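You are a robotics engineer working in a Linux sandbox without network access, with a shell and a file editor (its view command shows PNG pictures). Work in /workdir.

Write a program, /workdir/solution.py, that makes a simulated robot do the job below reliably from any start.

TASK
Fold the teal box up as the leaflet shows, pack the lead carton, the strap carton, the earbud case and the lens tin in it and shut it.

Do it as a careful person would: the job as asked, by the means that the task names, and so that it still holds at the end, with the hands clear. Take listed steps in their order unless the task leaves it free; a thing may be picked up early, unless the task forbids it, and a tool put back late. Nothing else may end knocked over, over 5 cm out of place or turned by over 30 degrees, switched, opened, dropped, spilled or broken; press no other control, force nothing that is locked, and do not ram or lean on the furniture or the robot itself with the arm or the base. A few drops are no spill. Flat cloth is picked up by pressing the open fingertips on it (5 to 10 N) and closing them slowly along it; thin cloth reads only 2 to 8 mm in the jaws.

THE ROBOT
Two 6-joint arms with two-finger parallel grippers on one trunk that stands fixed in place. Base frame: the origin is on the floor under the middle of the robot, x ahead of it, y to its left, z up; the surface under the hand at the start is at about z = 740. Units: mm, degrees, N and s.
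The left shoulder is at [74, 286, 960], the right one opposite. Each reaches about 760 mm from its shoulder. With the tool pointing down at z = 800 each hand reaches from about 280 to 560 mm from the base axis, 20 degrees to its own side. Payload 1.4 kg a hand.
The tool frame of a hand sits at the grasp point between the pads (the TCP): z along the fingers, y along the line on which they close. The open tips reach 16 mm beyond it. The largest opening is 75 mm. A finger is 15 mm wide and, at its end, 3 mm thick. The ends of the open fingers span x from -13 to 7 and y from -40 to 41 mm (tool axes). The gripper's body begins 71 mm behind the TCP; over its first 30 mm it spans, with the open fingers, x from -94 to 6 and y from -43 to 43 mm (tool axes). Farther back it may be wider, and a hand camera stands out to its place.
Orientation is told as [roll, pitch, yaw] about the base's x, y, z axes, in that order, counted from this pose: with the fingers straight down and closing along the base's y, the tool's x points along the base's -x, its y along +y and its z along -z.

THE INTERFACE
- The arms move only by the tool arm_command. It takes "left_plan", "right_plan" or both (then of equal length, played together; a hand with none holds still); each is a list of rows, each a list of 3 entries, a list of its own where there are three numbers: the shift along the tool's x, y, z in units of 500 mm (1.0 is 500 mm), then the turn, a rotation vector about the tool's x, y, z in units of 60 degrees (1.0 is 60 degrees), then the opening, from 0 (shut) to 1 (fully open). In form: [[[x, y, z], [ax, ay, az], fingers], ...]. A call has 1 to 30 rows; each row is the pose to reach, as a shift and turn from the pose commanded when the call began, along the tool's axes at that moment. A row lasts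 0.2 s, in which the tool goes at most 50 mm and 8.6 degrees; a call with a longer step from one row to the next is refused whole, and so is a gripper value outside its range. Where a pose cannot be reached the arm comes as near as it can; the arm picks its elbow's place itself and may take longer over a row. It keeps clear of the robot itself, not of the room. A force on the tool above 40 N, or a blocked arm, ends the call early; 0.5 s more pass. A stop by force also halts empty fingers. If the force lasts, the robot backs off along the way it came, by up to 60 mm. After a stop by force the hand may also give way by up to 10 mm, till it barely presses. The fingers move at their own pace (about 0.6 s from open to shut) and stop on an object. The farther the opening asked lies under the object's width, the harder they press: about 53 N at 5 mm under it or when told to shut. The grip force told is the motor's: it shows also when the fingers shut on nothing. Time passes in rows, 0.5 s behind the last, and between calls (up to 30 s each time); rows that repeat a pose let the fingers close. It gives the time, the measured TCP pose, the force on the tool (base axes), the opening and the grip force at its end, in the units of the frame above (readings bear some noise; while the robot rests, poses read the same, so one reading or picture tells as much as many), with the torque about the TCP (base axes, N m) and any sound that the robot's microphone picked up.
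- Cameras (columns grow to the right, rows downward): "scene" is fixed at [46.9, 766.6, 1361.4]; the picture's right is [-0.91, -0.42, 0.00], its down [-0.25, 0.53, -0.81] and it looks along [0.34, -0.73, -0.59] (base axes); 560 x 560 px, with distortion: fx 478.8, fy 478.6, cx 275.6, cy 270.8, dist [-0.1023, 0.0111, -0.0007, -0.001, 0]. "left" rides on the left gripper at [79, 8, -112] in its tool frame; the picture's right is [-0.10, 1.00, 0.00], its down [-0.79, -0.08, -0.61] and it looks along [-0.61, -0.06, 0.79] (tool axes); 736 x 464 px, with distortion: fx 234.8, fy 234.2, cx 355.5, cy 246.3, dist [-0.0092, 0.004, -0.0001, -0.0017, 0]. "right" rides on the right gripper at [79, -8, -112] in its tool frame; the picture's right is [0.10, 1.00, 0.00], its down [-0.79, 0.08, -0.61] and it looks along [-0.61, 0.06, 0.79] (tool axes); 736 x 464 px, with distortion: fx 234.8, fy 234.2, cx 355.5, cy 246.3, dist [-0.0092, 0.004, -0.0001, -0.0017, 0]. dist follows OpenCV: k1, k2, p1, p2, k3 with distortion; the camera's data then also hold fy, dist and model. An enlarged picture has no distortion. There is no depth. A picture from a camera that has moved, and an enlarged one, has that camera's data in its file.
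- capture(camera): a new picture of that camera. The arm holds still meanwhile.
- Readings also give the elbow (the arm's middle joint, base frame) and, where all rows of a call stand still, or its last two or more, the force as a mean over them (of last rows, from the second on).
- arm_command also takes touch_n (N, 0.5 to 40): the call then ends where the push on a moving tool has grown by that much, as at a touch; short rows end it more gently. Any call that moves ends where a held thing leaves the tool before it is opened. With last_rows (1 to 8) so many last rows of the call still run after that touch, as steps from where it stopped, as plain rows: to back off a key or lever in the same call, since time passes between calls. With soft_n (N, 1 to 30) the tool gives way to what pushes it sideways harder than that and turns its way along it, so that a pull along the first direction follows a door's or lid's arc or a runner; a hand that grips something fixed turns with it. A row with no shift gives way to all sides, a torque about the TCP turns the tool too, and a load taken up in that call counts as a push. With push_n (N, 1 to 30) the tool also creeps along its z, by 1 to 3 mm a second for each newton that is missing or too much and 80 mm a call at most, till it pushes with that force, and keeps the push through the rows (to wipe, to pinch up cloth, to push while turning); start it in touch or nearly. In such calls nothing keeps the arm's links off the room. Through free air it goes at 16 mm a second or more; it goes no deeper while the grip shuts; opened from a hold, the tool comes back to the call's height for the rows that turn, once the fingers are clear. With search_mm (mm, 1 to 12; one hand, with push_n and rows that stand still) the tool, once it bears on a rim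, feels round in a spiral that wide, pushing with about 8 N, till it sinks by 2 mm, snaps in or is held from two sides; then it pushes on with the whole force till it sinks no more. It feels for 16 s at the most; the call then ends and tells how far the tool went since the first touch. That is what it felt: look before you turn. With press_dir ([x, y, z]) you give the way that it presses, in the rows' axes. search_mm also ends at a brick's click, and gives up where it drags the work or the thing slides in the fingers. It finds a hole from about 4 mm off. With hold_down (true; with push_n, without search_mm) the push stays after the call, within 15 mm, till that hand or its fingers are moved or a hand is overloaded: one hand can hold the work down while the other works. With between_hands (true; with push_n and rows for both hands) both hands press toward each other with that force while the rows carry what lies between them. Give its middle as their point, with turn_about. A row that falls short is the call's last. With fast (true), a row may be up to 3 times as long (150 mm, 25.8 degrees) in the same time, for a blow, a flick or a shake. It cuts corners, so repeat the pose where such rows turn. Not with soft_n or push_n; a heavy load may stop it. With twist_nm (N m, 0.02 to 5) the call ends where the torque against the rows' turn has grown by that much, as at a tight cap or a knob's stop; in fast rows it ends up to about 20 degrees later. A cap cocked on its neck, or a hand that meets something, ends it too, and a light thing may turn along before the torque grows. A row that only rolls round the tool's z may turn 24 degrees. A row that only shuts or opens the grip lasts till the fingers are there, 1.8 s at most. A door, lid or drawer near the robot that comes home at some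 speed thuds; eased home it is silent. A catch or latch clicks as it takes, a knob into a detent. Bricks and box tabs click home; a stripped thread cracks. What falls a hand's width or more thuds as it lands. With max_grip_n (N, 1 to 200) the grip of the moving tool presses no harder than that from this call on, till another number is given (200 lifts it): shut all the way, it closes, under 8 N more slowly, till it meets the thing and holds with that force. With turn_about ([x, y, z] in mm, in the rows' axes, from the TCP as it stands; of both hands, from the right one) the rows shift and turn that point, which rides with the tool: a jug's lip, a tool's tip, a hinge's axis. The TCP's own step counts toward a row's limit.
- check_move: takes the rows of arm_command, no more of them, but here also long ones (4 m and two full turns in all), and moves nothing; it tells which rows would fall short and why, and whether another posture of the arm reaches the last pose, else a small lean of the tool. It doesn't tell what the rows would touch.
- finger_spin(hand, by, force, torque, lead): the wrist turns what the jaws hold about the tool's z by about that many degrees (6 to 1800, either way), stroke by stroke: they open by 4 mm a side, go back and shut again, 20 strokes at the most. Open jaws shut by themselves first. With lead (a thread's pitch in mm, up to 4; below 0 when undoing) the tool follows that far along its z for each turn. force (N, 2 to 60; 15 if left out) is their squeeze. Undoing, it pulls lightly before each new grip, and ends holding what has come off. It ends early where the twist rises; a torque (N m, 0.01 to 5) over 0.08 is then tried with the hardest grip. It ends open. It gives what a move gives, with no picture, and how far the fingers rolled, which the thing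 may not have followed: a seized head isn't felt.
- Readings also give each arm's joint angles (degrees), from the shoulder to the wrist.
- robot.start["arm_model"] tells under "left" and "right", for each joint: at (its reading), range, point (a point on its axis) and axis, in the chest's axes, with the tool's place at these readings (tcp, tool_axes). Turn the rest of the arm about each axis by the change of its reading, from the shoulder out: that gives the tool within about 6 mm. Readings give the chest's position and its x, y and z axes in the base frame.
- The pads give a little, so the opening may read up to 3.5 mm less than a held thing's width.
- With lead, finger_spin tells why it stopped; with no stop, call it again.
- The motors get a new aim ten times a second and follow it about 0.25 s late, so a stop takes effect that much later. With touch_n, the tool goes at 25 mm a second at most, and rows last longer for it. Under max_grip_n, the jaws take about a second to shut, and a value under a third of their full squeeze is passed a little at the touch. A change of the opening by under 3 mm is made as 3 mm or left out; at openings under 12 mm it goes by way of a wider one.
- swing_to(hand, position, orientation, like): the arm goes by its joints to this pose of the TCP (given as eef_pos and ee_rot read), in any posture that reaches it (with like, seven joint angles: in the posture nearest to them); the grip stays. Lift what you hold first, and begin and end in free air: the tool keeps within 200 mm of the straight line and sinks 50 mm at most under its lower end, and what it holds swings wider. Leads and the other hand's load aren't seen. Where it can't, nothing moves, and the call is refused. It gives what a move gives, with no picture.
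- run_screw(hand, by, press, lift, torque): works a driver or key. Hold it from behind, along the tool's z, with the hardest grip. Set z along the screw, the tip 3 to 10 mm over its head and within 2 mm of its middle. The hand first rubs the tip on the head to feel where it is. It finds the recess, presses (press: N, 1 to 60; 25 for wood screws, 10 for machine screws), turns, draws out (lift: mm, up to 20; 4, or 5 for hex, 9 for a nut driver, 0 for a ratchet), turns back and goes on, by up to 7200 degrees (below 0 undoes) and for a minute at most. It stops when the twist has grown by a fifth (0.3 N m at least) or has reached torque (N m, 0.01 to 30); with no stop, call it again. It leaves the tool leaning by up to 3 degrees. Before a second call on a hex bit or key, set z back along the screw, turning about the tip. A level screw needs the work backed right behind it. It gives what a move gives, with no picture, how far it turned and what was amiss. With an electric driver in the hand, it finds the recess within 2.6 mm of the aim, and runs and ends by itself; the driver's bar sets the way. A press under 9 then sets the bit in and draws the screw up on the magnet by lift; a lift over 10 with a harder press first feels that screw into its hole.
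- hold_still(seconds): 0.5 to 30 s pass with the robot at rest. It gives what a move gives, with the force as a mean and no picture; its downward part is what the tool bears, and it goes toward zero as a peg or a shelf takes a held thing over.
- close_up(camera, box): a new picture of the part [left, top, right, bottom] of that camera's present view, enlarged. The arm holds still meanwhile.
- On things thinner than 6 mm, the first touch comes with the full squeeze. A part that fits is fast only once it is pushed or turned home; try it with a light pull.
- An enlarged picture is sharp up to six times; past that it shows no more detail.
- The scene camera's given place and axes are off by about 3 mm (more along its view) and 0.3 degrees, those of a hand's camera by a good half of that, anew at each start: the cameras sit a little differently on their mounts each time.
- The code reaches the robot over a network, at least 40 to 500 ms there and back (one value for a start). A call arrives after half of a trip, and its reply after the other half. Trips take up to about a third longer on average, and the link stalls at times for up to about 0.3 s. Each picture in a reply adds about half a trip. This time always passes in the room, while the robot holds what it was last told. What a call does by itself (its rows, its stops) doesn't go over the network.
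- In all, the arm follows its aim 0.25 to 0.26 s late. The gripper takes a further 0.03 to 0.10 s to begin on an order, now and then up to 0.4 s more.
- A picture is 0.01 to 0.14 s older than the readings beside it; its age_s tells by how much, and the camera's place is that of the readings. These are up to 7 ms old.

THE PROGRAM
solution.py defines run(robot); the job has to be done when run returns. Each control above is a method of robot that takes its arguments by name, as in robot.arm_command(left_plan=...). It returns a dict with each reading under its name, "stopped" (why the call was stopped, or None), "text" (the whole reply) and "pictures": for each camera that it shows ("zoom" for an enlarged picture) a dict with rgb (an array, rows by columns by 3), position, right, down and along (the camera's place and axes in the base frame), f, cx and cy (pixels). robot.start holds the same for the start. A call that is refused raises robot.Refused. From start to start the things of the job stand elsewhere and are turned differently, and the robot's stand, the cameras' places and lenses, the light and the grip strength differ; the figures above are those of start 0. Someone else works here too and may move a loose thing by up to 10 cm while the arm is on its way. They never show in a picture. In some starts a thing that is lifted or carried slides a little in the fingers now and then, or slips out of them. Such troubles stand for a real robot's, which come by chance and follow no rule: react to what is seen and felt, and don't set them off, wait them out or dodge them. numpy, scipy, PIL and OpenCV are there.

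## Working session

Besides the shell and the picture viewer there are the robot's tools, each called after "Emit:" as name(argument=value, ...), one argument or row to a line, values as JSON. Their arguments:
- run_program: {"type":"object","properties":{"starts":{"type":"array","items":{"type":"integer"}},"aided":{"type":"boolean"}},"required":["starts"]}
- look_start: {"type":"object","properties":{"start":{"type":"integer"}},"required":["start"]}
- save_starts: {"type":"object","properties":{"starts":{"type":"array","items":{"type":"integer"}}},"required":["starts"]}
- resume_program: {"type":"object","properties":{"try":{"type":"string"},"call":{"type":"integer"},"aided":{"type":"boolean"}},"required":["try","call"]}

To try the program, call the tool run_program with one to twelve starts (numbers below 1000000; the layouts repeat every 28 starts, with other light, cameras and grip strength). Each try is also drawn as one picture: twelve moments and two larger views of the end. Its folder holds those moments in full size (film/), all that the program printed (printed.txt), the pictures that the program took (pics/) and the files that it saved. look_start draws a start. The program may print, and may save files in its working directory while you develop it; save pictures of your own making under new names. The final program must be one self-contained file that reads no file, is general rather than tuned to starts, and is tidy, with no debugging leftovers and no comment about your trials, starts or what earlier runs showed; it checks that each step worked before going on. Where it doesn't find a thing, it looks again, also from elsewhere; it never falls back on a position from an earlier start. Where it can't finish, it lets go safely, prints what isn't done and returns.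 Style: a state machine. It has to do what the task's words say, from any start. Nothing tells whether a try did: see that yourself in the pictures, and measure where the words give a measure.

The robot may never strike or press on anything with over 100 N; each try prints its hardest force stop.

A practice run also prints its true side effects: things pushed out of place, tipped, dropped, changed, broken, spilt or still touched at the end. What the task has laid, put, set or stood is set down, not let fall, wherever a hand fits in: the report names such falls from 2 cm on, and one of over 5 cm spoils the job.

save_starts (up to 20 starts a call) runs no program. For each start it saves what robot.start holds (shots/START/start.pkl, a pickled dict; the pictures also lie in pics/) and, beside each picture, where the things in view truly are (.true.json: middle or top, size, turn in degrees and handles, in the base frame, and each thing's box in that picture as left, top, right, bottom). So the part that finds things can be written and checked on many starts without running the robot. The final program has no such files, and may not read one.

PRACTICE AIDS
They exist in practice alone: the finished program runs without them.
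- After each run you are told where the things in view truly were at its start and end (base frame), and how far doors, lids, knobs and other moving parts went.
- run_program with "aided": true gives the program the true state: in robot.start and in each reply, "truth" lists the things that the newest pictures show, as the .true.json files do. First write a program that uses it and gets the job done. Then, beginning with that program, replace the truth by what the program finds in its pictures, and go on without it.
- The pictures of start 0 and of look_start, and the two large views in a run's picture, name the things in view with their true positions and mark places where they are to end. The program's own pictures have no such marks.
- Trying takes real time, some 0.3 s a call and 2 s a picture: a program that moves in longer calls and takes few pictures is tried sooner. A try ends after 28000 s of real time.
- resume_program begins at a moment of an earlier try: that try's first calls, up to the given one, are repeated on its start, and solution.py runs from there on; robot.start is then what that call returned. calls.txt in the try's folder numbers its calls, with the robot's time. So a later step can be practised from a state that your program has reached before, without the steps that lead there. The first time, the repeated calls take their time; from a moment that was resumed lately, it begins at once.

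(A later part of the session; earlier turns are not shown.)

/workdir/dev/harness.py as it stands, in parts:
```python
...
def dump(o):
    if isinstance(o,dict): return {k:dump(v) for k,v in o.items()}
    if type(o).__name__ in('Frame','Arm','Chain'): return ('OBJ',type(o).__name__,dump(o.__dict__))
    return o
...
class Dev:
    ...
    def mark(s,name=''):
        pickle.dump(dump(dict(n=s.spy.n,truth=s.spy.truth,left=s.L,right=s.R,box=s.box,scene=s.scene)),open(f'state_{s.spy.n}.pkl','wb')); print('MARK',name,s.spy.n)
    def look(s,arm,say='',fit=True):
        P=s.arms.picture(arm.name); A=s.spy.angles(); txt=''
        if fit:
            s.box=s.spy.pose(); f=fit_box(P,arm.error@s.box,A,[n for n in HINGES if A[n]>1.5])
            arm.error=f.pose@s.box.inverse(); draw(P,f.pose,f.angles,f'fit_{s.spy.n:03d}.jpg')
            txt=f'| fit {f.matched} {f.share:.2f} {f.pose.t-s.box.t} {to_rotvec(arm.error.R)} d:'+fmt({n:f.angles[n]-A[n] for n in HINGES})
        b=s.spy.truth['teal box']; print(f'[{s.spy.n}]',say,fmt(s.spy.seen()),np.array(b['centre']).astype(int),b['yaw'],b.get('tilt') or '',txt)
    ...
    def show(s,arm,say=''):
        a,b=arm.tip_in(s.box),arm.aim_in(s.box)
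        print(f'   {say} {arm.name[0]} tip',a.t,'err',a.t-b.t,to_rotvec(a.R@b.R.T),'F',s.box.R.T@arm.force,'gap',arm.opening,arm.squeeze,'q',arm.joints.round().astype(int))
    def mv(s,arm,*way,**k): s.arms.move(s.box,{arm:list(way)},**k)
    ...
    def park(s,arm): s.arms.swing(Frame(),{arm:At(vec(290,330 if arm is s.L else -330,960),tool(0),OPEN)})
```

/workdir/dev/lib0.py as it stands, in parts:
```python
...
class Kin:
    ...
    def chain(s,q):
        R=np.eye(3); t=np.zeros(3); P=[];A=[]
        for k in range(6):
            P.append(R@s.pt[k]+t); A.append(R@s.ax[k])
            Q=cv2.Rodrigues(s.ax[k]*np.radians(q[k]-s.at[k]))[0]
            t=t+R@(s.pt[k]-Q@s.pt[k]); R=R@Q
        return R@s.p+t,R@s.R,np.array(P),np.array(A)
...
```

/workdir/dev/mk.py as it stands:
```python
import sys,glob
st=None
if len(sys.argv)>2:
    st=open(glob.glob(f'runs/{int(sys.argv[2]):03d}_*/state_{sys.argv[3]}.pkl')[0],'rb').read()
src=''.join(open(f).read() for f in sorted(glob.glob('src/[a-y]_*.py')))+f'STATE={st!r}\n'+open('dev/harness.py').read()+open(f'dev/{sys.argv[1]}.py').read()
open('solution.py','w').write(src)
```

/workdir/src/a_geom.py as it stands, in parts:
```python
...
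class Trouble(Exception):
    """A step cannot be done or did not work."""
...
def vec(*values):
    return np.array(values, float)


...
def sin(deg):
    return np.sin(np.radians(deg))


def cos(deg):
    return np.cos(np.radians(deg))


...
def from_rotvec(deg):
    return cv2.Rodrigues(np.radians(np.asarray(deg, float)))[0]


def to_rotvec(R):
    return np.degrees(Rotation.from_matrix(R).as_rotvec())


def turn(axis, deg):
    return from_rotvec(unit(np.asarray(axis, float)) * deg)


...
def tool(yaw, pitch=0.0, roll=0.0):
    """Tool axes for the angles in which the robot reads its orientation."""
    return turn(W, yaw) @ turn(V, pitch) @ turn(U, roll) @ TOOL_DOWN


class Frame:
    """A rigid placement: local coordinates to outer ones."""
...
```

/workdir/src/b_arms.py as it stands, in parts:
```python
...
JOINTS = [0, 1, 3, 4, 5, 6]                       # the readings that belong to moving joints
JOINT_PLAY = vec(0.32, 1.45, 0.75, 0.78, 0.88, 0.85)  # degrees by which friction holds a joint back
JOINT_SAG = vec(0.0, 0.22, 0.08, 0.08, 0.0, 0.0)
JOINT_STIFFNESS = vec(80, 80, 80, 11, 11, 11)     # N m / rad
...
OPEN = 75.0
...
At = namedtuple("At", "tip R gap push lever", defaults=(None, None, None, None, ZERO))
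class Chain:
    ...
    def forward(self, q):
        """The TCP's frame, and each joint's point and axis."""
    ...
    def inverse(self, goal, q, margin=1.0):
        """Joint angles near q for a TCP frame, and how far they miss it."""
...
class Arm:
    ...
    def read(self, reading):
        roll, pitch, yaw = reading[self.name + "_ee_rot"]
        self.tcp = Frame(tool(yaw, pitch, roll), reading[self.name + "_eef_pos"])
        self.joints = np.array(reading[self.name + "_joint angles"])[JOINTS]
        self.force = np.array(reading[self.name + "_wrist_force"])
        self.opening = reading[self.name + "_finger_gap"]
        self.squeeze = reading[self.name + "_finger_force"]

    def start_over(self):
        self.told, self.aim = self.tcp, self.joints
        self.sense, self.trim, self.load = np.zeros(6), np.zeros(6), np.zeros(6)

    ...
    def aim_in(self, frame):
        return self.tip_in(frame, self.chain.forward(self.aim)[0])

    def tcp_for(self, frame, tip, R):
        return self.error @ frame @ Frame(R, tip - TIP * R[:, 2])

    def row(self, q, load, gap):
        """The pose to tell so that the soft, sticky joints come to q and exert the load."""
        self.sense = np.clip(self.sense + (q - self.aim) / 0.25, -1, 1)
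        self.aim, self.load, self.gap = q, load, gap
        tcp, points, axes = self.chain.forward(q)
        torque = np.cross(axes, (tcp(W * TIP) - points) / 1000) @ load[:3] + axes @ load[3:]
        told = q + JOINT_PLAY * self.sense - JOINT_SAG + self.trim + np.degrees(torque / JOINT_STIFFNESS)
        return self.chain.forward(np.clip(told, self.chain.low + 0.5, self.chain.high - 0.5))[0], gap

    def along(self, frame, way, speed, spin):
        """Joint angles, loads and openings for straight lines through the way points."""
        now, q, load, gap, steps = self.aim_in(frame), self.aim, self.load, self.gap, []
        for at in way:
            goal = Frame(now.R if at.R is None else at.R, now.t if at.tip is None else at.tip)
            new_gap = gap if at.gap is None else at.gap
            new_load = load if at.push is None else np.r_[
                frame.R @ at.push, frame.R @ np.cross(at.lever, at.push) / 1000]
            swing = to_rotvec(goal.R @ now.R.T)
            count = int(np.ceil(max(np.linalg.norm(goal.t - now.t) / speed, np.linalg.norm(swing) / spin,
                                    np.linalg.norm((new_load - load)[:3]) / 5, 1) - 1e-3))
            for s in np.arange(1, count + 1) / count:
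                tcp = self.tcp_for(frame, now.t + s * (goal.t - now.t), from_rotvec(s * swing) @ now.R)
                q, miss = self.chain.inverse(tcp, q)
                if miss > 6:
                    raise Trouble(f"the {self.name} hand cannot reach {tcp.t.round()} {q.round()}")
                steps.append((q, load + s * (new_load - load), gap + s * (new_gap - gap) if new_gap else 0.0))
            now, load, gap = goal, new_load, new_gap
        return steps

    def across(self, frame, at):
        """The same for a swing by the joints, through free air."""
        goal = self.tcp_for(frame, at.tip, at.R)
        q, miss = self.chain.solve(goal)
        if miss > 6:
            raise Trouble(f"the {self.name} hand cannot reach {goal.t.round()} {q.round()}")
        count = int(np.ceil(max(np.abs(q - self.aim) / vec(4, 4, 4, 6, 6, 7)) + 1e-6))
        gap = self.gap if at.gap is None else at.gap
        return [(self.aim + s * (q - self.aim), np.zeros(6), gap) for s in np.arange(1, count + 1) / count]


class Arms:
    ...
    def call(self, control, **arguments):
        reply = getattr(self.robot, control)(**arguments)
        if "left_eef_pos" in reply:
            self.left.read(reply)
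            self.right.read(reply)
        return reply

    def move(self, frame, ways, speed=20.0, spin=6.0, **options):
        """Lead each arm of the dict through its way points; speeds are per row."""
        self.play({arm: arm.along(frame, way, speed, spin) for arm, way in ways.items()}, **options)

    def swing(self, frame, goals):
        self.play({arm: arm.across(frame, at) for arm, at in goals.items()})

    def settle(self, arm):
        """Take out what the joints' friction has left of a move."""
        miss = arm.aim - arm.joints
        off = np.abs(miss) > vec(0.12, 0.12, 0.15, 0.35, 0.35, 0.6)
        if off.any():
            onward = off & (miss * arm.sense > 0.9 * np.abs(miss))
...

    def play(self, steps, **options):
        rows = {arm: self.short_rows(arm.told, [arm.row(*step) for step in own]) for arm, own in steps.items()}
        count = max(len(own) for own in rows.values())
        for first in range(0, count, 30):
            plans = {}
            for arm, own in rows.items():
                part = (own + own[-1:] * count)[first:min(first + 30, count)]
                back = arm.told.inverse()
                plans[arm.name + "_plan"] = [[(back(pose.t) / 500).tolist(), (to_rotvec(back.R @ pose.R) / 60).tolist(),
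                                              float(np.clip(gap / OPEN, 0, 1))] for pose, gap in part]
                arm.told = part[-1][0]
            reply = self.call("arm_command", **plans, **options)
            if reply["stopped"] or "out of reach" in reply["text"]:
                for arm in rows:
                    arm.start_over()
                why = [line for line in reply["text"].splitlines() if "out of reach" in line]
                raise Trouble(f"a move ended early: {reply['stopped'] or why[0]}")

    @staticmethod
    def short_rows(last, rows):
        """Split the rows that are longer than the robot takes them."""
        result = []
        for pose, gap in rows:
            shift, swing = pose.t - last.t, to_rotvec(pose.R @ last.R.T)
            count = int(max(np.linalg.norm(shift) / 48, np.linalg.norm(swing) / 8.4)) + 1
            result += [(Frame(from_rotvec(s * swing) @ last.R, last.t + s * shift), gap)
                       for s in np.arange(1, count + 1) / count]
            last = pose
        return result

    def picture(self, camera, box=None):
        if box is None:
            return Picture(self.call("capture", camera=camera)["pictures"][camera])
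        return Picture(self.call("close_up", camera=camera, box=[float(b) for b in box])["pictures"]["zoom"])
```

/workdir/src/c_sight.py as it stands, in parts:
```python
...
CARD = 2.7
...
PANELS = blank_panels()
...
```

Emit:
run_program(
  starts=[26],
  aided=true,
)

```text
start 26: the program crashed; ended at 15 s after 10 calls; force stops 0; side effects: order box is still touched; picture: runs/027_start26/film.png
truly, at the start (base frame, mm): teal box middle [451.0, 101.0, 741.0], turned 1.0 degrees; lead carton middle [348.0, -240.0, 750.0], turned 31.0 degrees; teal box inside top [451.0, 102.0, 743.0], turned 1.0 degrees; strap carton middle [307.0, -84.0, 748.0], turned 18.0 degrees; earbud case middle [502.0, -375.0, 750.0], turned 60.0 degrees; lens tin middle [497.0, -198.0, 749.0], turned 52.0 degrees; teal box left front ear middle [331.0, -5.0, 741.0], turned to -0.0 degrees (shut 90.0, open 0.0); teal box left side middle [328.0, 98.0, 741.0], turned to 0.0 degrees (shut 90.0, open 0.0); teal box front wall middle [454.0, -3.0, 741.0], turned to -0.0 degrees (shut 90.0, open 0.0); teal box left back ear middle [326.0, 200.0, 741.0], turned to 0.0 degrees (shut 90.0, open 0.0); teal box wall top middle [455.0, -32.0, 741.0], turned to -0.0 degrees (shut 90.0, open 0.0); teal box inner wall middle [455.0, -62.0, 741.0], turned to -0.0 degrees (shut 90.0, open 0.0); teal box back wall middle [449.0, 204.0, 741.0], turned to -0.0 degrees (shut 90.0, open 0.0); yellow lead middle [337.0, -535.0, 742.0]; small yellow plug middle [457.0, -511.0, 744.0], turned -90.0 degrees; teal box left lid wing middle [334.0, 302.0, 741.0], turned to 0.0 degrees (shut 90.0, open 0.0)
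truly, at the end (base frame, mm): teal box middle [451.0, 101.0, 741.0], turned 1.0 degrees; teal box inside top [451.0, 102.0, 743.0], turned 1.0 degrees; strap carton middle [307.0, -84.0, 748.0], turned 18.0 degrees; earbud case middle [502.0, -375.0, 750.0], turned 60.0 degrees; lens tin middle [497.0, -198.0, 749.0], turned 52.0 degrees; teal box left side middle [328.0, 98.0, 741.0], turned to 0.0 degrees (shut 90.0, open 0.0); teal box front wall middle [454.0, -3.0, 742.0], turned to 0.0 degrees (shut 90.0, open 0.0); teal box left back ear middle [326.0, 200.0, 742.0], turned to -0.0 degrees (shut 90.0, open 0.0); teal box wall top middle [455.0, -32.0, 742.0], turned to -0.0 degrees (shut 90.0, open 0.0); teal box right front ear middle [577.0, 1.0, 742.0], turned to 0.0 degrees (shut 90.0, open 0.0); teal box right side middle [574.0, 104.0, 742.0], turned to 0.0 degrees (shut 90.0, open 0.0); teal box inner wall middle [455.0, -62.0, 742.0], turned to -0.0 degrees (shut 90.0, open 0.0); teal box left front ear middle [331.0, -5.0, 742.0], turned to 0.0 degrees (shut 90.0, open 0.0); teal box back wall middle [449.0, 204.0, 741.0], turned to 0.0 degrees (shut 90.0, open 0.0); teal box left lid wing middle [334.0, 302.0, 742.0], turned to -0.0 degrees (shut 90.0, open 0.0); teal box right back ear middle [572.0, 206.0, 742.0], turned to 0.0 degrees (shut 90.0, open 0.0)
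truly, parts that move: teal box left front ear turns from 90 (shut) to 0 (open) degrees: -0 at the start, -0 to -0 on the way, 0 at the end; teal box left side turns from 90 (shut) to 0 (open) degrees: 0 at the start, 0 to 0 on the way, 0 at the end; teal box front wall turns from 90 (shut) to 0 (open) degrees: -0 at the start, -0 to -0 on the way, 0 at the end; teal box left back ear turns from 90 (shut) to 0 (open) degrees: 0 at the start, 0 to 0 on the way, -0 at the end; teal box wall top turns from 90 (shut) to 0 (open) degrees: -0 at the start, -0 to -0 on the way, -0 at the end; teal box inner wall turns from 90 (shut) to 0 (open) degrees: -0 at the start, -0 to -0 on the way, -0 at the end; teal box back wall turns from 90 (shut) to 0 (open) degrees: -0 at the start, -0 to -0 on the way, 0 at the end; teal box left lid wing turns from 90 (shut) to 0 (open) degrees: 0 at the start, 0 to 0 on the way, -0 at the end
[3] L  [451 101 741] 1.0  | fit 213 0.84 [-4.3  3.  -5.1] [0.  1.3 0.5] d:
[4] H  [451 101 741] 1.0  | fit 260 0.83 [0.5 5.6 8.4] [ 1.9 -0.5  0.2] d:
[6] L  [451 101 741] 1.0  | fit 156 0.65 [-4.2  0.9 -5.6] [0.  1.3 0.3] d:
    l tip [-145.3   42.5    8.3] err [-6.6  2.5 -3.3] [0.5 1.6 0.2] F [0.8 0.1 0.6] gap 29.8 0.1 q [ 36  19 140   7  83 -53]
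    l tip [-134.1   37.2   15.2] err [ 4.7 -2.8  3.6] [-0.6 -1.4  0.5] F [ 1.7 -0.9 -1.5] gap 29.8 0.1 q [ 36  18 140   5  84 -53]
    l tip [-139.6   41.9    4.9] err [-0.8  1.9  0.3] [ 0.7 -0.1  0.4] F [-1.2  1.1  7.3] gap 29.5 0.0 q [ 36  20 140   4  84 -53]
    r tip [ 22.8 -50.2  -6.8] err [-7.2 -5.2 -9.5] [-1.7  1.2 -0. ] F [ 1.  -0.2 27.5] gap 60.0 0.1 q [ 36  66  56  42  67 -51]
Traceback (most recent call last):
  File "solution.py", line 618, in run
    at=side_two(G,'left side',L,R,(5,10,20,50,90,110,130,150))
  File "solution.py", line 608, in side_two
    G.mv(lifter,at(0,dz=1,out=0)._replace(push=-W*1-p.outward*4),at(0,1,dz=1),at(0,1,dz=1),speed=3); G.look(lifter,'pre',False); G.show(lifter); G.mark()
    ~~~~^^^^^^^^^^^^^^^^^^^^^^^^^^^^^^^^^^^^^^^^^^^^^^^^^^^^^^^^^^^^^^^^^^^^^^^^^^^^^^^^^^^^^^^^^^^
  File "solution.py", line 590, in mv
    def mv(s,arm,*way,**k): s.arms.move(s.box,{arm:list(way)},**k)
                            ~~~~~~~~~~~^^^^^^^^^^^^^^^^^^^^^^^^^^^
  File "solution.py", line 235, in move
    self.play({arm: arm.along(frame, way, speed, spin) for arm, way in ways.items()}, **options)
    ~~~~~~~~~^^^^^^^^^^^^^^^^^^^^^^^^^^^^^^^^^^^^^^^^^^^^^^^^^^^^^^^^^^^^^^^^^^^^^^^^^^^^^^^^^^^
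  File "solution.py", line 267, in play
    raise Trouble(f"a move ended early: {reply['stopped'] or why[0]}")
<run_path>.Trouble: a move ended early: stopped in row 2 (right hand): the arm was blocked (hand on something outside); the commanded pose is now the measured one
```

```bash
cd /workdir; cat > dev/e14.py <<'E'
def raw(G,d,n=1,hold=0):
    # d: arm -> told joint angles
    plans={}
    for arm,q in d.items():
        q0=arm.qt; rows=[]; back=arm.told.inverse()
        for s in list(np.arange(1,n+1)/n)+[1]*hold:
            pose=arm.chain.forward(q0+s*(q-q0))[0]
            rows.append([(back(pose.t)/500).tolist(),(to_rotvec(back.R@pose.R)/60).tolist(),1.0])
        arm.told=pose; arm.qt=q; plans[arm.name+'_plan']=rows
    return G.arms.call('arm_command',**plans)
def run(robot):
    G=Dev(robot); L,R=G.L,G.R; log=[]
    np.set_printoptions(precision=2)
    for pi,(x,y,yaw,p) in enumerate([(420,200,0,0),(320,170,-90,-20),(500,200,-90,-20)]):
        G.arms.swing(Frame(),{L:At(vec(x,y,830),tool(yaw,p)),R:At(vec(x,-y,830),tool(-yaw,p))})
        for a in (L,R): a.qt=a.chain.inverse(a.told,a.aim)[0]
        seq=[(4,3),(0,3),(-4,3),(0,3),(4,1),(0,1),(-4,1),(0,1),(4,8),(0,8)]+[(x,1) for x in (-.4,-.8,-1.2,-.8,-.4,0,.4,.8,1.2,1.6,2,2.4,2.4,2.4)]
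        for off,n in seq:
            r=raw(G,{a:a.aim+off*vec(1,1,1,1,1,1)*(.6 if abs(off)==4 else 1)*vec(1,1,-1,1,1,1) for a in (L,R)},n)
            log.append((pi,off,n,[(a.qt.copy(),a.joints.copy(),a.chain.inverse(a.tcp,a.joints)[0],a.force.copy()) for a in (L,R)]))
    pickle.dump(log,open('log.pkl','wb'))
E
python3 dev/mk.py e14
```

```text
(no output)
```

Emit:
run_program(
  starts=[26,0],
  aided=true,
)

```text
start 26: the program ran to its end; ended at 89 s after 75 calls; force stops 0; side effects: none; picture: runs/028_start26/film.png
truly, at the start (base frame, mm): teal box middle [451.0, 101.0, 741.0], turned 1.0 degrees; lead carton middle [348.0, -240.0, 750.0], turned 31.0 degrees; teal box inside top [451.0, 102.0, 743.0], turned 1.0 degrees; strap carton middle [307.0, -84.0, 748.0], turned 18.0 degrees; earbud case middle [502.0, -375.0, 750.0], turned 60.0 degrees; lens tin middle [497.0, -198.0, 749.0], turned 52.0 degrees; teal box left front ear middle [331.0, -5.0, 741.0], turned to -0.0 degrees (shut 90.0, open 0.0); teal box left side middle [328.0, 98.0, 741.0], turned to 0.0 degrees (shut 90.0, open 0.0); teal box front wall middle [454.0, -3.0, 741.0], turned to -0.0 degrees (shut 90.0, open 0.0); teal box left back ear middle [326.0, 200.0, 741.0], turned to 0.0 degrees (shut 90.0, open 0.0); teal box wall top middle [455.0, -32.0, 741.0], turned to -0.0 degrees (shut 90.0, open 0.0); teal box inner wall middle [455.0, -62.0, 741.0], turned to -0.0 degrees (shut 90.0, open 0.0); teal box back wall middle [449.0, 204.0, 741.0], turned to -0.0 degrees (shut 90.0, open 0.0); yellow lead middle [337.0, -535.0, 742.0]; small yellow plug middle [457.0, -511.0, 744.0], turned -90.0 degrees; teal box left lid wing middle [334.0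, 302.0, 741.0], turned to 0.0 degrees (shut 90.0, open 0.0)
truly, at the end (base frame, mm): teal box middle [451.0, 101.0, 741.0], turned 1.0 degrees; lead carton middle [348.0, -240.0, 750.0], turned 31.0 degrees; teal box inside top [451.0, 102.0, 743.0], turned 1.0 degrees; strap carton middle [307.0, -84.0, 748.0], turned 18.0 degrees; earbud case middle [502.0, -375.0, 750.0], turned 60.0 degrees; lens tin middle [497.0, -198.0, 749.0], turned 52.0 degrees; teal box back wall middle [449.0, 204.0, 741.0], turned to -0.0 degrees (shut 90.0, open 0.0); teal box right back ear middle [572.0, 206.0, 741.0], turned to 0.0 degrees (shut 90.0, open 0.0); teal box lid middle [446.0, 302.0, 741.0], turned to 0.0 degrees (shut 90.0, open 0.0); teal box right side middle [574.0, 104.0, 741.0], turned to 0.0 degrees (shut 90.0, open 0.0); teal box right lid wing middle [558.0, 308.0, 741.0], turned to 0.0 degrees (shut 90.0, open 0.0); teal box inner wall middle [455.0, -62.0, 741.0], turned to -0.0 degrees (shut 90.0, open 0.0); teal box left back ear middle [326.0, 200.0, 741.0], turned to 0.0 degrees (shut 90.0, open 0.0); teal box wall top middle [455.0, -32.0, 741.0], turned to -0.0 degrees (shut 90.0, open 0.0); leaflet middle [718.0, 178.0, 873.0], turned -96.0 degrees; teal box left lid wing middle [334.0, 302.0, 741.0], turned to 0.0 degrees (shut 90.0, open 0.0)
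truly, parts that move: teal box left front ear turns from 90 (shut) to 0 (open) degrees: -0 at the start, -0 to -0 on the way, -0 at the end; teal box left side turns from 90 (shut) to 0 (open) degrees: 0 at the start, 0 to 0 on the way, 0 at the end; teal box front wall turns from 90 (shut) to 0 (open) degrees: -0 at the start, -0 to -0 on the way, -0 at the end; teal box left back ear turns from 90 (shut) to 0 (open) degrees: 0 at the start, 0 to 0 on the way, 0 at the end; teal box wall top turns from 90 (shut) to 0 (open) degrees: -0 at the start, -0 to -0 on the way, -0 at the end; teal box inner wall turns from 90 (shut) to 0 (open) degrees: -0 at the start, -0 to -0 on the way, -0 at the end; teal box back wall turns from 90 (shut) to 0 (open) degrees: -0 at the start, -0 to -0 on the way, -0 at the end; teal box left lid wing turns from 90 (shut) to 0 (open) degrees: 0 at the start, 0 to 0 on the way, 0 at the end

start 0: the program ran to its end; ended at 104 s after 75 calls; force stops 0; side effects: none; picture: runs/028_start0/film.png
truly, at the start (base frame, mm): teal box middle [411.0, 96.0, 741.0], turned 8.0 degrees; lead carton middle [417.0, -174.0, 750.0], turned 153.0 degrees; teal box inside top [411.0, 98.0, 743.0], turned 8.0 degrees; strap carton middle [302.0, -185.0, 748.0], turned 4.0 degrees; earbud case middle [382.0, -249.0, 750.0], turned 7.0 degrees; lens tin middle [555.0, -209.0, 749.0], turned -145.0 degrees; teal box left side middle [289.0, 79.0, 741.0], turned to 0.0 degrees (shut 90.0, open 0.0); teal box left front ear middle [303.0, -22.0, 741.0], turned to -0.0 degrees (shut 90.0, open 0.0); teal box left back ear middle [275.0, 181.0, 741.0], turned to 0.0 degrees (shut 90.0, open 0.0); teal box front wall middle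 [425.0, -6.0, 741.0], turned to -0.0 degrees (shut 90.0, open 0.0); teal box wall top middle [429.0, -36.0, 741.0], turned to -0.0 degrees (shut 90.0, open 0.0); teal box back wall middle [397.0, 199.0, 741.0], turned to -0.0 degrees (shut 90.0, open 0.0); teal box inner wall middle [434.0, -65.0, 741.0], turned to -0.0 degrees (shut 90.0, open 0.0); teal box left lid wing middle [271.0, 283.0, 741.0], turned to 0.0 degrees (shut 90.0, open 0.0); teal box lid middle [383.0, 296.0, 741.0], turned to 0.0 degrees (shut 90.0, open 0.0); teal box right side middle [533.0, 113.0, 741.0], turned to 0.0 degrees (shut 90.0, open 0.0)
truly, at the end (base frame, mm): teal box middle [411.0, 96.0, 741.0], turned 8.0 degrees; lead carton middle [417.0, -174.0, 750.0], turned 153.0 degrees; teal box inside top [411.0, 98.0, 743.0], turned 8.0 degrees; strap carton middle [302.0, -185.0, 748.0], turned 4.0 degrees; earbud case middle [382.0, -249.0, 750.0], turned 7.0 degrees; lens tin middle [555.0, -209.0, 749.0], turned -145.0 degrees; teal box right back ear middle [519.0, 215.0, 741.0], turned to 0.0 degrees (shut 90.0, open 0.0); teal box back wall middle [397.0, 199.0, 741.0], turned to -0.0 degrees (shut 90.0, open 0.0); teal box right side middle [533.0, 113.0, 741.0], turned to 0.0 degrees (shut 90.0, open 0.0); teal box right lid wing middle [494.0, 314.0, 741.0], turned to 0.0 degrees (shut 90.0, open 0.0); teal box lid middle [383.0, 296.0, 741.0], turned to 0.0 degrees (shut 90.0, open 0.0); teal box inner wall middle [434.0, -65.0, 741.0], turned to -0.0 degrees (shut 90.0, open 0.0); teal box wall top middle [429.0, -36.0, 741.0], turned to -0.0 degrees (shut 90.0, open 0.0); teal box right front ear middle [547.0, 12.0, 741.0], turned to -0.0 degrees (shut 90.0, open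 0.0); teal box front wall middle [425.0, -6.0, 741.0], turned to -0.0 degrees (shut 90.0, open 0.0); teal box left back ear middle [275.0, 181.0, 741.0], turned to 0.0 degrees (shut 90.0, open 0.0)
truly, parts that move: teal box left side turns from 90 (shut) to 0 (open) degrees: 0 at the start, 0 to 0 on the way, 0 at the end; teal box left front ear turns from 90 (shut) to 0 (open) degrees: -0 at the start, -0 to -0 on the way, -0 at the end; teal box left back ear turns from 90 (shut) to 0 (open) degrees: 0 at the start, 0 to 0 on the way, 0 at the end; teal box front wall turns from 90 (shut) to 0 (open) degrees: -0 at the start, -0 to -0 on the way, -0 at the end; teal box wall top turns from 90 (shut) to 0 (open) degrees: -0 at the start, -0 to -0 on the way, -0 at the end; teal box back wall turns from 90 (shut) to 0 (open) degrees: -0 at the start, -0 to -0 on the way, -0 at the end; teal box inner wall turns from 90 (shut) to 0 (open) degrees: -0 at the start, -0 to -0 on the way, -0 at the end; teal box left lid wing turns from 90 (shut) to 0 (open) degrees: 0 at the start, 0 to 0 on the way, 0 at the end
```

```bash
cd /workdir; python3 - <<'E'
import pickle,numpy as np
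np.set_printoptions(precision=2,suppress=True,linewidth=200,floatmode='fixed',sign=' ')
for st,pis in ((26,(1,)),(0,(1,))):
    log=pickle.load(open(f'runs/028_start{st}/log.pkl','rb'))
    for pi,off,n,d in log:
        if pi in pis: print(st,pi,f'{off:5.1f}',n,*[ (qi-qt)*[1,1,-1,1,1,1] for qt,qj,qi,F in d])
for st in (26,0):
    log=pickle.load(open(f'runs/028_start{st}/log.pkl','rb'))
    for pi in range(3):
        E=np.array([[ (qi-qt)*[1,1,-1,1,1,1] for qt,qj,qi,F in d] for p,off,n,d in log if p==pi])
        up=E[[3,4,7,8]].mean(0); dn=E[[1,2,5,6,9]].mean(0)
        print(st,pi,'play',*((dn-up)/2),'sag',*((dn+up)/2*[1,1,-1,1,1,1]))
print(np.abs([qj-qi for p,off,n,d in log for qt,qj,qi,F in d]).max(0))
E
```

```text
26 1   4.0 3 [-0.52 -0.83 -0.84 -0.55 -0.71 -0.86] [-0.42 -0.93 -1.02 -0.73 -0.89 -0.85]
26 1   0.0 3 [ 0.29  1.07  0.71  0.94  0.63  0.54] [ 0.40  1.36  0.87  0.88  0.82  0.92]
26 1  -4.0 3 [ 0.68  1.10  0.74  0.75  0.94  0.86] [ 0.59  1.04  0.63  0.40  0.95  0.88]
26 1   0.0 3 [-0.37 -0.87 -0.88 -0.55 -0.76 -0.73] [-0.31 -1.02 -1.06 -0.79 -0.68 -0.88]
26 1   4.0 1 [ 0.08 -1.01 -1.01 -1.03 -0.61 -0.54] [-0.50 -0.74 -0.79 -0.85 -0.92 -1.35]
26 1   0.0 1 [ 0.60  0.94  0.44  0.78  1.19  1.05] [ 0.26  1.17  0.65  0.82  1.16  0.80]
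26 1  -4.0 1 [ 0.67  0.97  0.76  0.89  1.16  0.85] [ 0.35  0.88  0.55  0.68  1.20  0.86]
26 1   0.0 1 [-0.51 -0.97 -1.13 -0.98 -0.76 -1.05] [-0.37 -0.81 -1.00 -0.87 -0.60 -0.97]
26 1   4.0 8 [-0.42 -0.68 -0.78 -0.51 -0.68 -0.61] [-0.34 -0.76 -0.93 -0.73 -0.60 -0.69]
26 1   0.0 8 [ 0.36  1.18  0.89  1.19  0.57  0.27] [ 0.32  0.87  0.51  0.46  0.85  0.71]
26 1  -0.4 1 [ 0.41  1.34  1.15  1.34  0.79  0.53] [ 0.39  1.13  0.70  0.50  0.72  0.69]
26 1  -0.8 1 [ 0.50  0.96  0.63  0.75  0.90  0.71] [ 0.16  1.36  0.90  0.75  0.63  0.36]
26 1  -1.2 1 [ 0.30  1.10  0.76  0.82  0.67  0.75] [ 0.16  1.00  0.37  0.33  0.64  0.68]
26 1  -0.8 1 [ 0.03  0.70  0.36  0.36  0.18  0.11] [-0.01  0.65  0.02 -0.21  0.30  0.16]
26 1  -0.4 1 [-0.25  0.28 -0.07 -0.08 -0.20 -0.17] [-0.24  0.18 -0.44 -0.65 -0.08 -0.06]
26 1   0.0 1 [-0.51 -0.08 -0.39 -0.36 -0.63 -0.56] [-0.44 -0.19 -0.82 -0.56 -0.47 -0.44]
26 1   0.4 1 [-0.36 -0.46 -0.81 -0.59 -0.69 -0.60] [-0.63 -0.54 -1.12 -0.77 -0.81 -0.87]
26 1   0.8 1 [-0.50 -0.87 -1.03 -0.49 -0.68 -0.57] [-0.37 -0.54 -0.84 -0.74 -0.51 -0.60]
26 1   1.2 1 [-0.47 -0.41 -0.55 -0.33 -0.65 -0.82] [-0.23 -0.67 -0.97 -0.74 -0.44 -0.42]
26 1   1.6 1 [-0.43 -0.86 -0.96 -0.60 -0.55 -0.82] [-0.53 -0.57 -0.61 -0.40 -0.72 -0.86]
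26 1   2.0 1 [-0.59 -0.66 -0.81 -0.49 -0.66 -0.68] [-0.35 -0.71 -0.74 -0.40 -0.54 -0.72]
26 1   2.4 1 [-0.55 -1.03 -1.08 -0.70 -0.79 -0.68] [-0.29 -0.83 -0.98 -0.66 -0.41 -0.55]
26 1   2.4 1 [-0.55 -0.89 -1.04 -0.66 -0.74 -0.71] [-0.29 -0.83 -0.97 -0.64 -0.31 -0.46]
26 1   2.4 1 [-0.54 -0.88 -1.00 -0.63 -0.74 -0.70] [-0.27 -0.82 -0.97 -0.65 -0.31 -0.44]
0 1   4.0 3 [-0.50 -1.03 -0.63 -0.38 -0.83 -0.97] [-0.16 -0.98 -0.89 -0.65 -0.74 -0.66]
0 1   0.0 3 [ 0.73  0.69  0.38  0.96  0.97  1.07] [ 0.51  1.12  0.72  0.86  0.87  0.68]
0 1  -4.0 3 [ 0.58  0.62  0.46  0.82  1.10  1.09] [ 0.44  0.78  0.42  0.70  0.96  0.74]
0 1   0.0 3 [-0.36 -0.85 -0.96 -0.89 -0.77 -0.64] [-0.29 -1.00 -0.62 -0.41 -0.66 -0.76]
0 1   4.0 1 [-0.33 -0.77 -0.84 -0.76 -0.55 -0.54] [-0.39 -1.13 -0.80 -0.48 -0.60 -0.57]
0 1   0.0 1 [ 0.72  0.90  0.41  0.88  1.25  1.13] [ 0.47  1.01  0.75  1.24  1.09  0.85]
0 1  -4.0 1 [ 0.71  0.78  0.89  1.23  1.38  1.25] [ 0.51  1.12  0.77  1.13  1.23  0.94]
0 1   0.0 1 [-0.04 -1.06 -0.71 -0.64 -0.80 -0.65] [-0.13 -0.91 -0.72 -0.63 -0.65 -0.70]
0 1   4.0 8 [-0.53 -1.03 -0.98 -0.79 -0.70 -0.60] [-0.47 -0.95 -0.96 -0.58 -0.82 -0.63]
0 1   0.0 8 [ 0.37  0.70  0.45  0.89  0.82  0.67] [ 0.34  1.28  0.73  0.73  0.87  0.31]
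0 1  -0.4 1 [ 0.38  0.95  0.65  0.78  0.77  0.64] [ 0.15  1.03  0.54  0.61  0.87  0.42]
0 1  -0.8 1 [ 0.24  0.91  0.64  0.81  0.68  0.47] [ 0.12  1.22  0.86  0.96  0.69  0.09]
0 1  -1.2 1 [ 0.52  0.90  0.92  1.09  0.93  0.70] [ 0.24  1.02  0.59  0.72  0.68  0.51]
0 1  -0.8 1 [ 0.02  0.57  0.58  0.78  0.48  0.26] [ 0.04  0.71  0.31  0.34  0.17  0.02]
0 1  -0.4 1 [-0.20  0.16  0.14  0.35  0.08 -0.15] [-0.24  0.28 -0.22 -0.21 -0.21 -0.26]
0 1   0.0 1 [-0.46 -0.17 -0.20  0.03 -0.35 -0.54] [-0.23 -0.10 -0.57 -0.55 -0.62 -0.48]
0 1   0.4 1 [-0.22 -0.53 -0.63 -0.44 -0.43 -0.63] [-0.41 -0.35 -0.82 -0.77 -0.77 -0.53]
0 1   0.8 1 [-0.20 -0.90 -0.90 -0.70 -0.51 -0.46] [-0.39 -0.73 -0.86 -0.56 -0.74 -0.34]
0 1   1.2 1 [-0.37 -0.78 -0.61 -0.28 -0.65 -0.65] [-0.20 -0.81 -0.59 -0.48 -0.54 -0.41]
0 1   1.6 1 [-0.25 -0.77 -0.62 -0.34 -0.45 -0.75] [-0.12 -0.59 -0.47 -0.36 -0.56 -0.63]
0 1   2.0 1 [-0.58 -0.91 -0.94 -0.59 -0.78 -0.80] [-0.22 -0.86 -0.80 -0.64 -0.50 -0.31]
0 1   2.4 1 [-0.10 -1.02 -1.05 -0.60 -0.38 -0.64] [-0.42 -1.00 -0.89 -0.70 -0.72 -0.41]
0 1   2.4 1 [-0.09 -1.04 -1.07 -0.59 -0.28 -0.54] [-0.42 -0.93 -0.80 -0.59 -0.76 -0.44]
0 1   2.4 1 [-0.08 -1.02 -1.02 -0.56 -0.27 -0.53] [-0.42 -0.94 -0.79 -0.57 -0.76 -0.44]
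26 0 play [ 0.26  1.14  0.86  0.80  0.80  0.78] [ 0.24  1.16  0.83  0.65  0.78  0.88] sag [ 0.02  0.10  0.12  0.03  0.01 -0.06] [ 0.08 -0.07  0.48 -0.21  0.11  0.09]
26 1 play [ 0.41  0.97  0.83  0.84  0.80  0.72] [ 0.38  0.95  0.79  0.73  0.85  0.90] sag [ 0.11  0.08  0.12  0.07  0.10 -0.01] [ 0.00  0.12  0.15 -0.08  0.15 -0.07]
26 2 play [ 0.23  1.18  0.88  0.84  0.80  0.64] [ 0.19  1.17  0.95  0.77  0.83  0.80] sag [ 0.02  0.02  0.33 -0.04  0.14  0.02] [ 0.02  0.07  0.22 -0.06  0.11  0.10]
0 0 play [ 0.20  1.13  0.79  0.78  0.72  0.74] [ 0.31  1.13  0.73  0.76  0.80  0.78] sag [ 0.06  0.30  0.20 -0.07 -0.00  0.02] [ 0.13  0.11  0.20 -0.10  0.07  0.05]
0 1 play [ 0.47  0.83  0.69  0.86  0.90  0.82] [ 0.39  1.03  0.73  0.73  0.84  0.68] sag [ 0.15 -0.09  0.18  0.09  0.20  0.22] [ 0.07  0.03  0.05  0.21  0.16  0.02]
0 2 play [ 0.22  1.15  1.08  1.02  0.80  0.77] [ 0.27  1.19  0.90  0.86  0.91  0.76] sag [ 0.06  0.10  0.01  0.17  0.14  0.07] [ 0.01  0.17  0.08  0.05  0.06 -0.08]
[ 0.10  0.19  0.26  0.20  0.10  0.17]
```

```bash
cd /workdir; python3 - <<'E'
s=open('src/b_arms.py').read()
s=s.replace("vec(0.32, 1.45, 0.75, 0.78, 0.88, 0.85)","vec(0.27, 1.05, 0.8, 0.78, 0.78, 0.75)").replace("vec(0.0, 0.22, 0.08, 0.08, 0.0, 0.0)","vec(0.0, 0.1, 0.17, 0.05, 0.1, 0.0)")
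s=s.replace("(q - self.aim) / 0.25","(q - self.aim) / 0.12")
a=s.index("    def along(self"); b=s.index("    def across(self")
s=s[:a]+'''    def stations(self, frame, way):
        """Fingertip frame, load and opening: now and at each way point."""
        result = [(self.aim_in(frame), self.load, self.gap)]
        for at in way:
            now, load, gap = result[-1]
            if at.push is not None:
                load = np.r_[frame.R @ at.push, frame.R @ np.cross(at.lever, at.push) / 1000]
            result.append((Frame(now.R if at.R is None else at.R, now.t if at.tip is None else at.tip),
                           load, gap if at.gap is None else at.gap))
        return result

    def along(self, frame, stations, counts):
        """Joint angles, loads and openings for straight lines between the stations."""
        q, steps = self.aim, []
        for (now, load, gap), (goal, new_load, new_gap), count in zip(stations, stations[1:], counts):
            for s in np.arange(1, count + 1) / count:
                tip = between(now, goal, s)
                q, miss = self.chain.inverse(self.tcp_for(frame, tip.t, tip.R), q)
                if miss > 6:
                    raise Trouble(f"the {self.name} hand cannot reach {frame(tip.t).round()}")
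                steps.append((q, load + s * (new_load - load), gap + s * (new_gap - gap) if new_gap else 0.0))
        return steps

'''+s[b:]
a=s.index("    def move(self"); b=s.index("    def swing(self")
s=s[:a]+'''    def move(self, frame, ways, speed=20.0, spin=6.0, **options):
        """Lead the arms of the dict through their way points, in step; speeds are per row."""
        stations = {arm: arm.stations(frame, way) for arm, way in ways.items()}
        counts = np.ones(max(map(len, ways.values())), int)
        for own in stations.values():
            for k, ((now, load, _), (goal, new_load, _)) in enumerate(zip(own, own[1:])):
                shift, swing = apart(now, goal)
                rows = max(shift / speed, swing / spin, np.linalg.norm((new_load - load)[:3]) / 5)
                counts[k] = max(counts[k], np.ceil(rows - 1e-3))
        self.play({arm: arm.along(frame, own, counts) for arm, own in stations.items()}, **options)

'''+s[b:]
a=s.index("    def play(self"); b=s.index("    def picture(self")
s=s[:a]+'''    def play(self, steps, **options):
        rows = self.short_rows({arm: [arm.row(*step) for step in own] for arm, own in steps.items()})
        for first in range(0, len(rows), 30):
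            part, plans = rows[first:first + 30], {}
            for arm in steps:
                back = arm.told.inverse()
                plans[arm.name + "_plan"] = [[(back(pose.t) / 500).tolist(), (to_rotvec(back.R @ pose.R) / 60).tolist(),
                                              float(np.clip(gap / OPEN, 0, 1))]
                                             for pose, gap in (row[arm] for row in part)]
                arm.told = part[-1][arm][0]
            reply = self.call("arm_command", **plans, **options)
            if reply["stopped"] or "out of reach" in reply["text"]:
                for arm in steps:
                    arm.start_over()
                why = [line for line in reply["text"].splitlines() if "out of reach" in line]
                raise Trouble(f"a move ended early: {reply['stopped'] or why[0]}")

    @staticmethod
    def short_rows(poses):
        """Rows for all arms together, none longer than the robot takes them."""
        last, rows = {arm: arm.told for arm in poses}, []
        for k in range(max(map(len, poses.values()))):
            goal = {arm: own[min(k, len(own) - 1)] for arm, own in poses.items()}
            count = int(np.max([vec(*apart(last[arm], goal[arm][0])) / (48, 8.4) for arm in poses])) + 1
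            rows += [{arm: (between(last[arm], pose, s), gap) for arm, (pose, gap) in goal.items()}
                     for s in np.arange(1, count + 1) / count]
            last = {arm: pose for arm, (pose, _) in goal.items()}
        return rows

'''+s[b:]
open('src/b_arms.py','w').write(s)
s=open('src/a_geom.py').read()
s=s.rstrip('\n')+'''


def apart(a, b):
    """Distance and angle between two frames."""
    return np.linalg.norm(b.t - a.t), np.linalg.norm(to_rotvec(b.R @ a.R.T))


def between(a, b, share):
    return Frame(from_rotvec(share * to_rotvec(b.R @ a.R.T)) @ a.R, a.t + share * (b.t - a.t))


'''
open('src/a_geom.py','w').write(s)
E
cat > dev/p3.py <<'E'
def side_two(G,name,lifter,holder,tops,N=10,pitch=-15,lean0=-10):
    p=PANELS[name]; s=p.outward[0]
    Rh=tool(90,-22); hold=vec(-s*30,-45,CARD)
    def at(th,F=0,gap=30,dz=0,out=0):
        lean=np.interp(th,[0,50,110],[lean0,lean0,0]); Q=turn(p.axis,lean)@tool(-90,pitch); y=Q[:,1]*np.sign(Q[:,1]@p.outward)
        if th<=90: tip=p.hinge+p.outward*(p.length*cos(th)+CARD/2*sin(th)+out)+W*(p.length*sin(th)-CARD/2*cos(th)-np.interp(th,[45,90],[0,14])+dz)
        else: tip=p.hinge+p.outward*(38*cos(th)+CARD/2*sin(th))+W*(38*sin(th)-CARD/2*cos(th))
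        tip=tip+V*40
        if th<90: push=-p.outward*np.interp(th,[0,15,40,90],[N,N,6,3.5])+W*np.interp(th,[0,3,20,50,90],[-1,1,1,1,0])
        else: push=3.5*(-p.outward*sin(th)+W*cos(th))
        return At(tip-y*gap/2,Q,gap,push*F,y*gap/2)
    def both(way,**k): G.arms.move(G.box,{lifter:way,holder:[At(push=-W*18-U*a.push[0]*.5) for a in way]},**k)
    G.arms.swing(G.box,{lifter:at(0,dz=130),holder:At(hold+vec(0,-70,110),Rh,60)}); G.look(lifter,'L'); G.look(holder,'H')
    G.arms.move(G.box,{lifter:[at(0,dz=25,out=7)],holder:[At(hold+W*15)]}); G.look(lifter,'L')
    G.mv(lifter,at(0,dz=9,out=5)); G.show(lifter); G.arms.settle(lifter); G.show(lifter)
    G.arms.move(G.box,{lifter:[at(0,dz=2,out=5)._replace(push=-W*1)],holder:[At(hold),At(push=-W*18)]},speed=4); G.show(lifter); G.show(holder)
    both([at(0,dz=1,out=0)._replace(push=-W*1-p.outward*4),at(0,1,dz=1),at(0,1,dz=1)],speed=3); G.look(lifter,'pre',False); G.show(lifter); G.mark()
    cur=0
    for top in tops:
        both([at(t,1) for t in np.arange(cur+2.5,top+1,2.5)],speed=5); G.look(lifter,f'to {top}',False); G.show(lifter); cur=top
        if top>=90:
            cur=top-65; both([at(t,0) for t in np.arange(top,cur-1,-5)],speed=6); G.look(lifter,'rest',False)
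    return at
E
(cat dev/p3.py; cat <<'E'
def run(robot):
    G=Dev(robot); L,R=G.L,G.R
    G.park(R)
    at=side_two(G,'left side',L,R,(5,10,20,50,90,110,130,150))
    G.mark()
E
) > dev/e13.py; python3 dev/mk.py e13
```

```text
(no output)
```

Emit:
run_program(
  starts=[26],
  aided=true,
)

```text
start 26: the program ran to its end; ended at 71 s after 38 calls; force stops 0; side effects: order box is still touched; picture: runs/029_start26/film.png
truly, at the start (base frame, mm): teal box middle [451.0, 101.0, 741.0], turned 1.0 degrees; lead carton middle [348.0, -240.0, 750.0], turned 31.0 degrees; teal box inside top [451.0, 102.0, 743.0], turned 1.0 degrees; strap carton middle [307.0, -84.0, 748.0], turned 18.0 degrees; earbud case middle [502.0, -375.0, 750.0], turned 60.0 degrees; lens tin middle [497.0, -198.0, 749.0], turned 52.0 degrees; teal box left front ear middle [331.0, -5.0, 741.0], turned to -0.0 degrees (shut 90.0, open 0.0); teal box left side middle [328.0, 98.0, 741.0], turned to 0.0 degrees (shut 90.0, open 0.0); teal box front wall middle [454.0, -3.0, 741.0], turned to -0.0 degrees (shut 90.0, open 0.0); teal box left back ear middle [326.0, 200.0, 741.0], turned to 0.0 degrees (shut 90.0, open 0.0); teal box wall top middle [455.0, -32.0, 741.0], turned to -0.0 degrees (shut 90.0, open 0.0); teal box inner wall middle [455.0, -62.0, 741.0], turned to -0.0 degrees (shut 90.0, open 0.0); teal box back wall middle [449.0, 204.0, 741.0], turned to -0.0 degrees (shut 90.0, open 0.0); yellow lead middle [337.0, -535.0, 742.0]; small yellow plug middle [457.0, -511.0, 744.0], turned -90.0 degrees; teal box left lid wing middle [334.0, 302.0, 741.0], turned to 0.0 degrees (shut 90.0, open 0.0)
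truly, at the end (base frame, mm): teal box middle [452.0, 101.0, 741.0], turned 1.0 degrees; lead carton middle [348.0, -240.0, 750.0], turned 31.0 degrees; teal box inside top [452.0, 102.0, 743.0], turned 1.0 degrees; strap carton middle [307.0, -84.0, 748.0], turned 18.0 degrees; teal box front wall middle [454.0, -3.0, 742.0], turned to 0.0 degrees (shut 90.0, open 0.0); teal box left side middle [329.0, 99.0, 741.0], turned to 0.0 degrees (shut 90.0, open 0.0); teal box left back ear middle [328.0, 202.0, 742.0], turned to 0.0 degrees (shut 90.0, open 0.0); teal box wall top middle [454.0, -32.0, 742.0], turned to -0.0 degrees (shut 90.0, open 0.0); teal box right front ear middle [577.0, 0.0, 742.0], turned to 0.0 degrees (shut 90.0, open 0.0); teal box right side middle [576.0, 102.0, 742.0], turned to 0.1 degrees (shut 90.0, open 0.0); teal box inner wall middle [454.0, -62.0, 742.0], turned to -0.0 degrees (shut 90.0, open 0.0); teal box back wall middle [451.0, 204.0, 741.0], turned to 0.0 degrees (shut 90.0, open 0.0); teal box left front ear middle [331.0, -3.0, 742.0], turned to 0.0 degrees (shut 90.0, open 0.0); teal box left lid wing middle [338.0, 304.0, 742.0], turned to 0.0 degrees (shut 90.0, open 0.0); teal box right back ear middle [574.0, 205.0, 742.0], turned to 0.0 degrees (shut 90.0, open 0.0); teal box lid middle [450.0, 302.0, 742.0], turned to -0.0 degrees (shut 90.0, open 0.0)
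truly, parts that move: teal box left front ear turns from 90 (shut) to 0 (open) degrees: -0 at the start, -0 to -0 on the way, 0 at the end; teal box left side turns from 90 (shut) to 0 (open) degrees: 0 at the start, 0 to 6.5 on the way, 0 at the end; teal box front wall turns from 90 (shut) to 0 (open) degrees: -0 at the start, -0 to -0 on the way, 0 at the end; teal box left back ear turns from 90 (shut) to 0 (open) degrees: 0 at the start, 0 to 0 on the way, 0 at the end; teal box wall top turns from 90 (shut) to 0 (open) degrees: -0 at the start, -0 to -0 on the way, -0 at the end; teal box inner wall turns from 90 (shut) to 0 (open) degrees: -0 at the start, -0 to -0 on the way, -0 at the end; teal box back wall turns from 90 (shut) to 0 (open) degrees: -0 at the start, -0 to -0 on the way, 0 at the end; teal box left lid wing turns from 90 (shut) to 0 (open) degrees: 0 at the start, 0 to 0 on the way, 0 at the end
[3] L  [451 101 741] 1.0  | fit 214 0.84 [-4.1  3.  -4.8] [-0.   1.2  0.5] d:
[4] H  [451 101 741] 1.0  | fit 267 0.80 [0.2 6.5 8.4] [ 2.  -0.6  0.1] d:
[6] L  [451 101 741] 1.0  | fit 157 0.64 [-4.4  1.  -5.8] [0.  1.3 0.3] d:
    l tip [-142.1   40.6   10.4] err [-3.4  0.6 -1.2] [-0.   0.8  0.1] F [1.2 0.5 0.8] gap 29.8 0.1 q [ 36  18 140   6  83 -53]
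    l tip [-137.9   38.9   11.2] err [ 0.8 -1.1 -0.4] [ 0.  -0.4  0. ] F [0.7 0.6 1.1] gap 29.8 0.0 q [ 36  18 140   5  84 -53]
    l tip [-142.3   42.7    5. ] err [-3.6  2.7  0.4] [0.6 0.4 0. ] F [-1.   1.1  5.5] gap 29.8 0.0 q [ 36  19 141   5  84 -53]
    r tip [ 28.2 -47.6  -3.4] err [-1.8 -2.6 -6.1] [-0.8  0.3 -0.3] F [ 0.8 -0.1 19.9] gap 60.0 0.0 q [ 38  73  39  55  73 -50]
[11] pre  [452 101 741] 1.0  
    l tip [-127.1   39.5    6.6] err [ 6.6 -0.5  3. ] [ 0.2 -1.1  0.2] F [-9.8  0.5  1.8] gap 30.2 3.5 q [ 35  21 139   4  84 -54]
MARK  11
[13] to 5 LS=3 [452 101 741] 1.0  
    l tip [-126.8   39.    10.2] err [ 6.9 -1.   3.1] [ 0.  -1.3  0.1] F [-7.4  1.  -2.9] gap 30.5 3.9 q [ 35  20 139   5  84 -54]
[15] to 10 LS=6 [452 101 741] 1.0  
    l tip [-126.4   39.1   13.2] err [ 6.8 -0.9  1.6] [ 0.  -1.3  0.3] F [-8.   0.  -3.7] gap 30.5 3.5 q [ 35  19 139   5  84 -54]
[17] to 20  [452 101 741] 1.0  
    l tip [-61.5  13.4  61.6] err [ 69.5 -26.6  41.1] [ -5.1 -14.6   0.2] F [-0.  -0.7 -0.3] gap 29.8 0.0 q [ 34  16 135   0  87 -56]
[19] to 50  [452 101 741] 1.0  
    l tip [-74.3  24.6  62.5] err [ 41.9 -15.4  21.2] [-2.8 -9.3 -0.1] F [-2.5  1.1  0.1] gap 29.8 0.2 q [ 33  15 132   8  85 -57]
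[21] to 90  [452 101 741] 1.0  
    l tip [-54.9  33.   50.3] err [28.  -7.1 10.2] [-1.6 -5.9 -0.4] F [-2.2  1.7  0.9] gap 29.8 0.0 q [ 27  24 118  23  79 -62]
[23] rest  [452 101 741] 1.0  
[26] to 110  [452 101 741] 1.0  
    l tip [-45.5  34.1  43.7] err [24.3 -5.9  6.2] [-1.1 -5.3 -0.7] F [-3.1  1.3  0.5] gap 29.8 0.0 q [ 26  29 112  28  78 -63]
[28] rest  [452 101 741] 1.0  
[31] to 130  [452 101 741] 1.0  
    l tip [-49.4  34.   37.5] err [ 8.8 -6.   6.2] [-1.  -2.3 -1.2] F [-7.7  1.4  4.9] gap 29.2 0.0 q [ 25  31 110  31  76 -64]
[33] rest  [452 101 741] 1.0  
[36] to 150  [452 101 741] 1.0  
    l tip [-50.2  35.1  37.2] err [-0.8 -4.9 15.7] [-1.1 -1.  -1.5] F [-11.1   3.5  13.9] gap 29.0 0.1 q [ 25  32 108  33  75 -64]
[38] rest  [452 101 741] 1.0  
MARK  38
```

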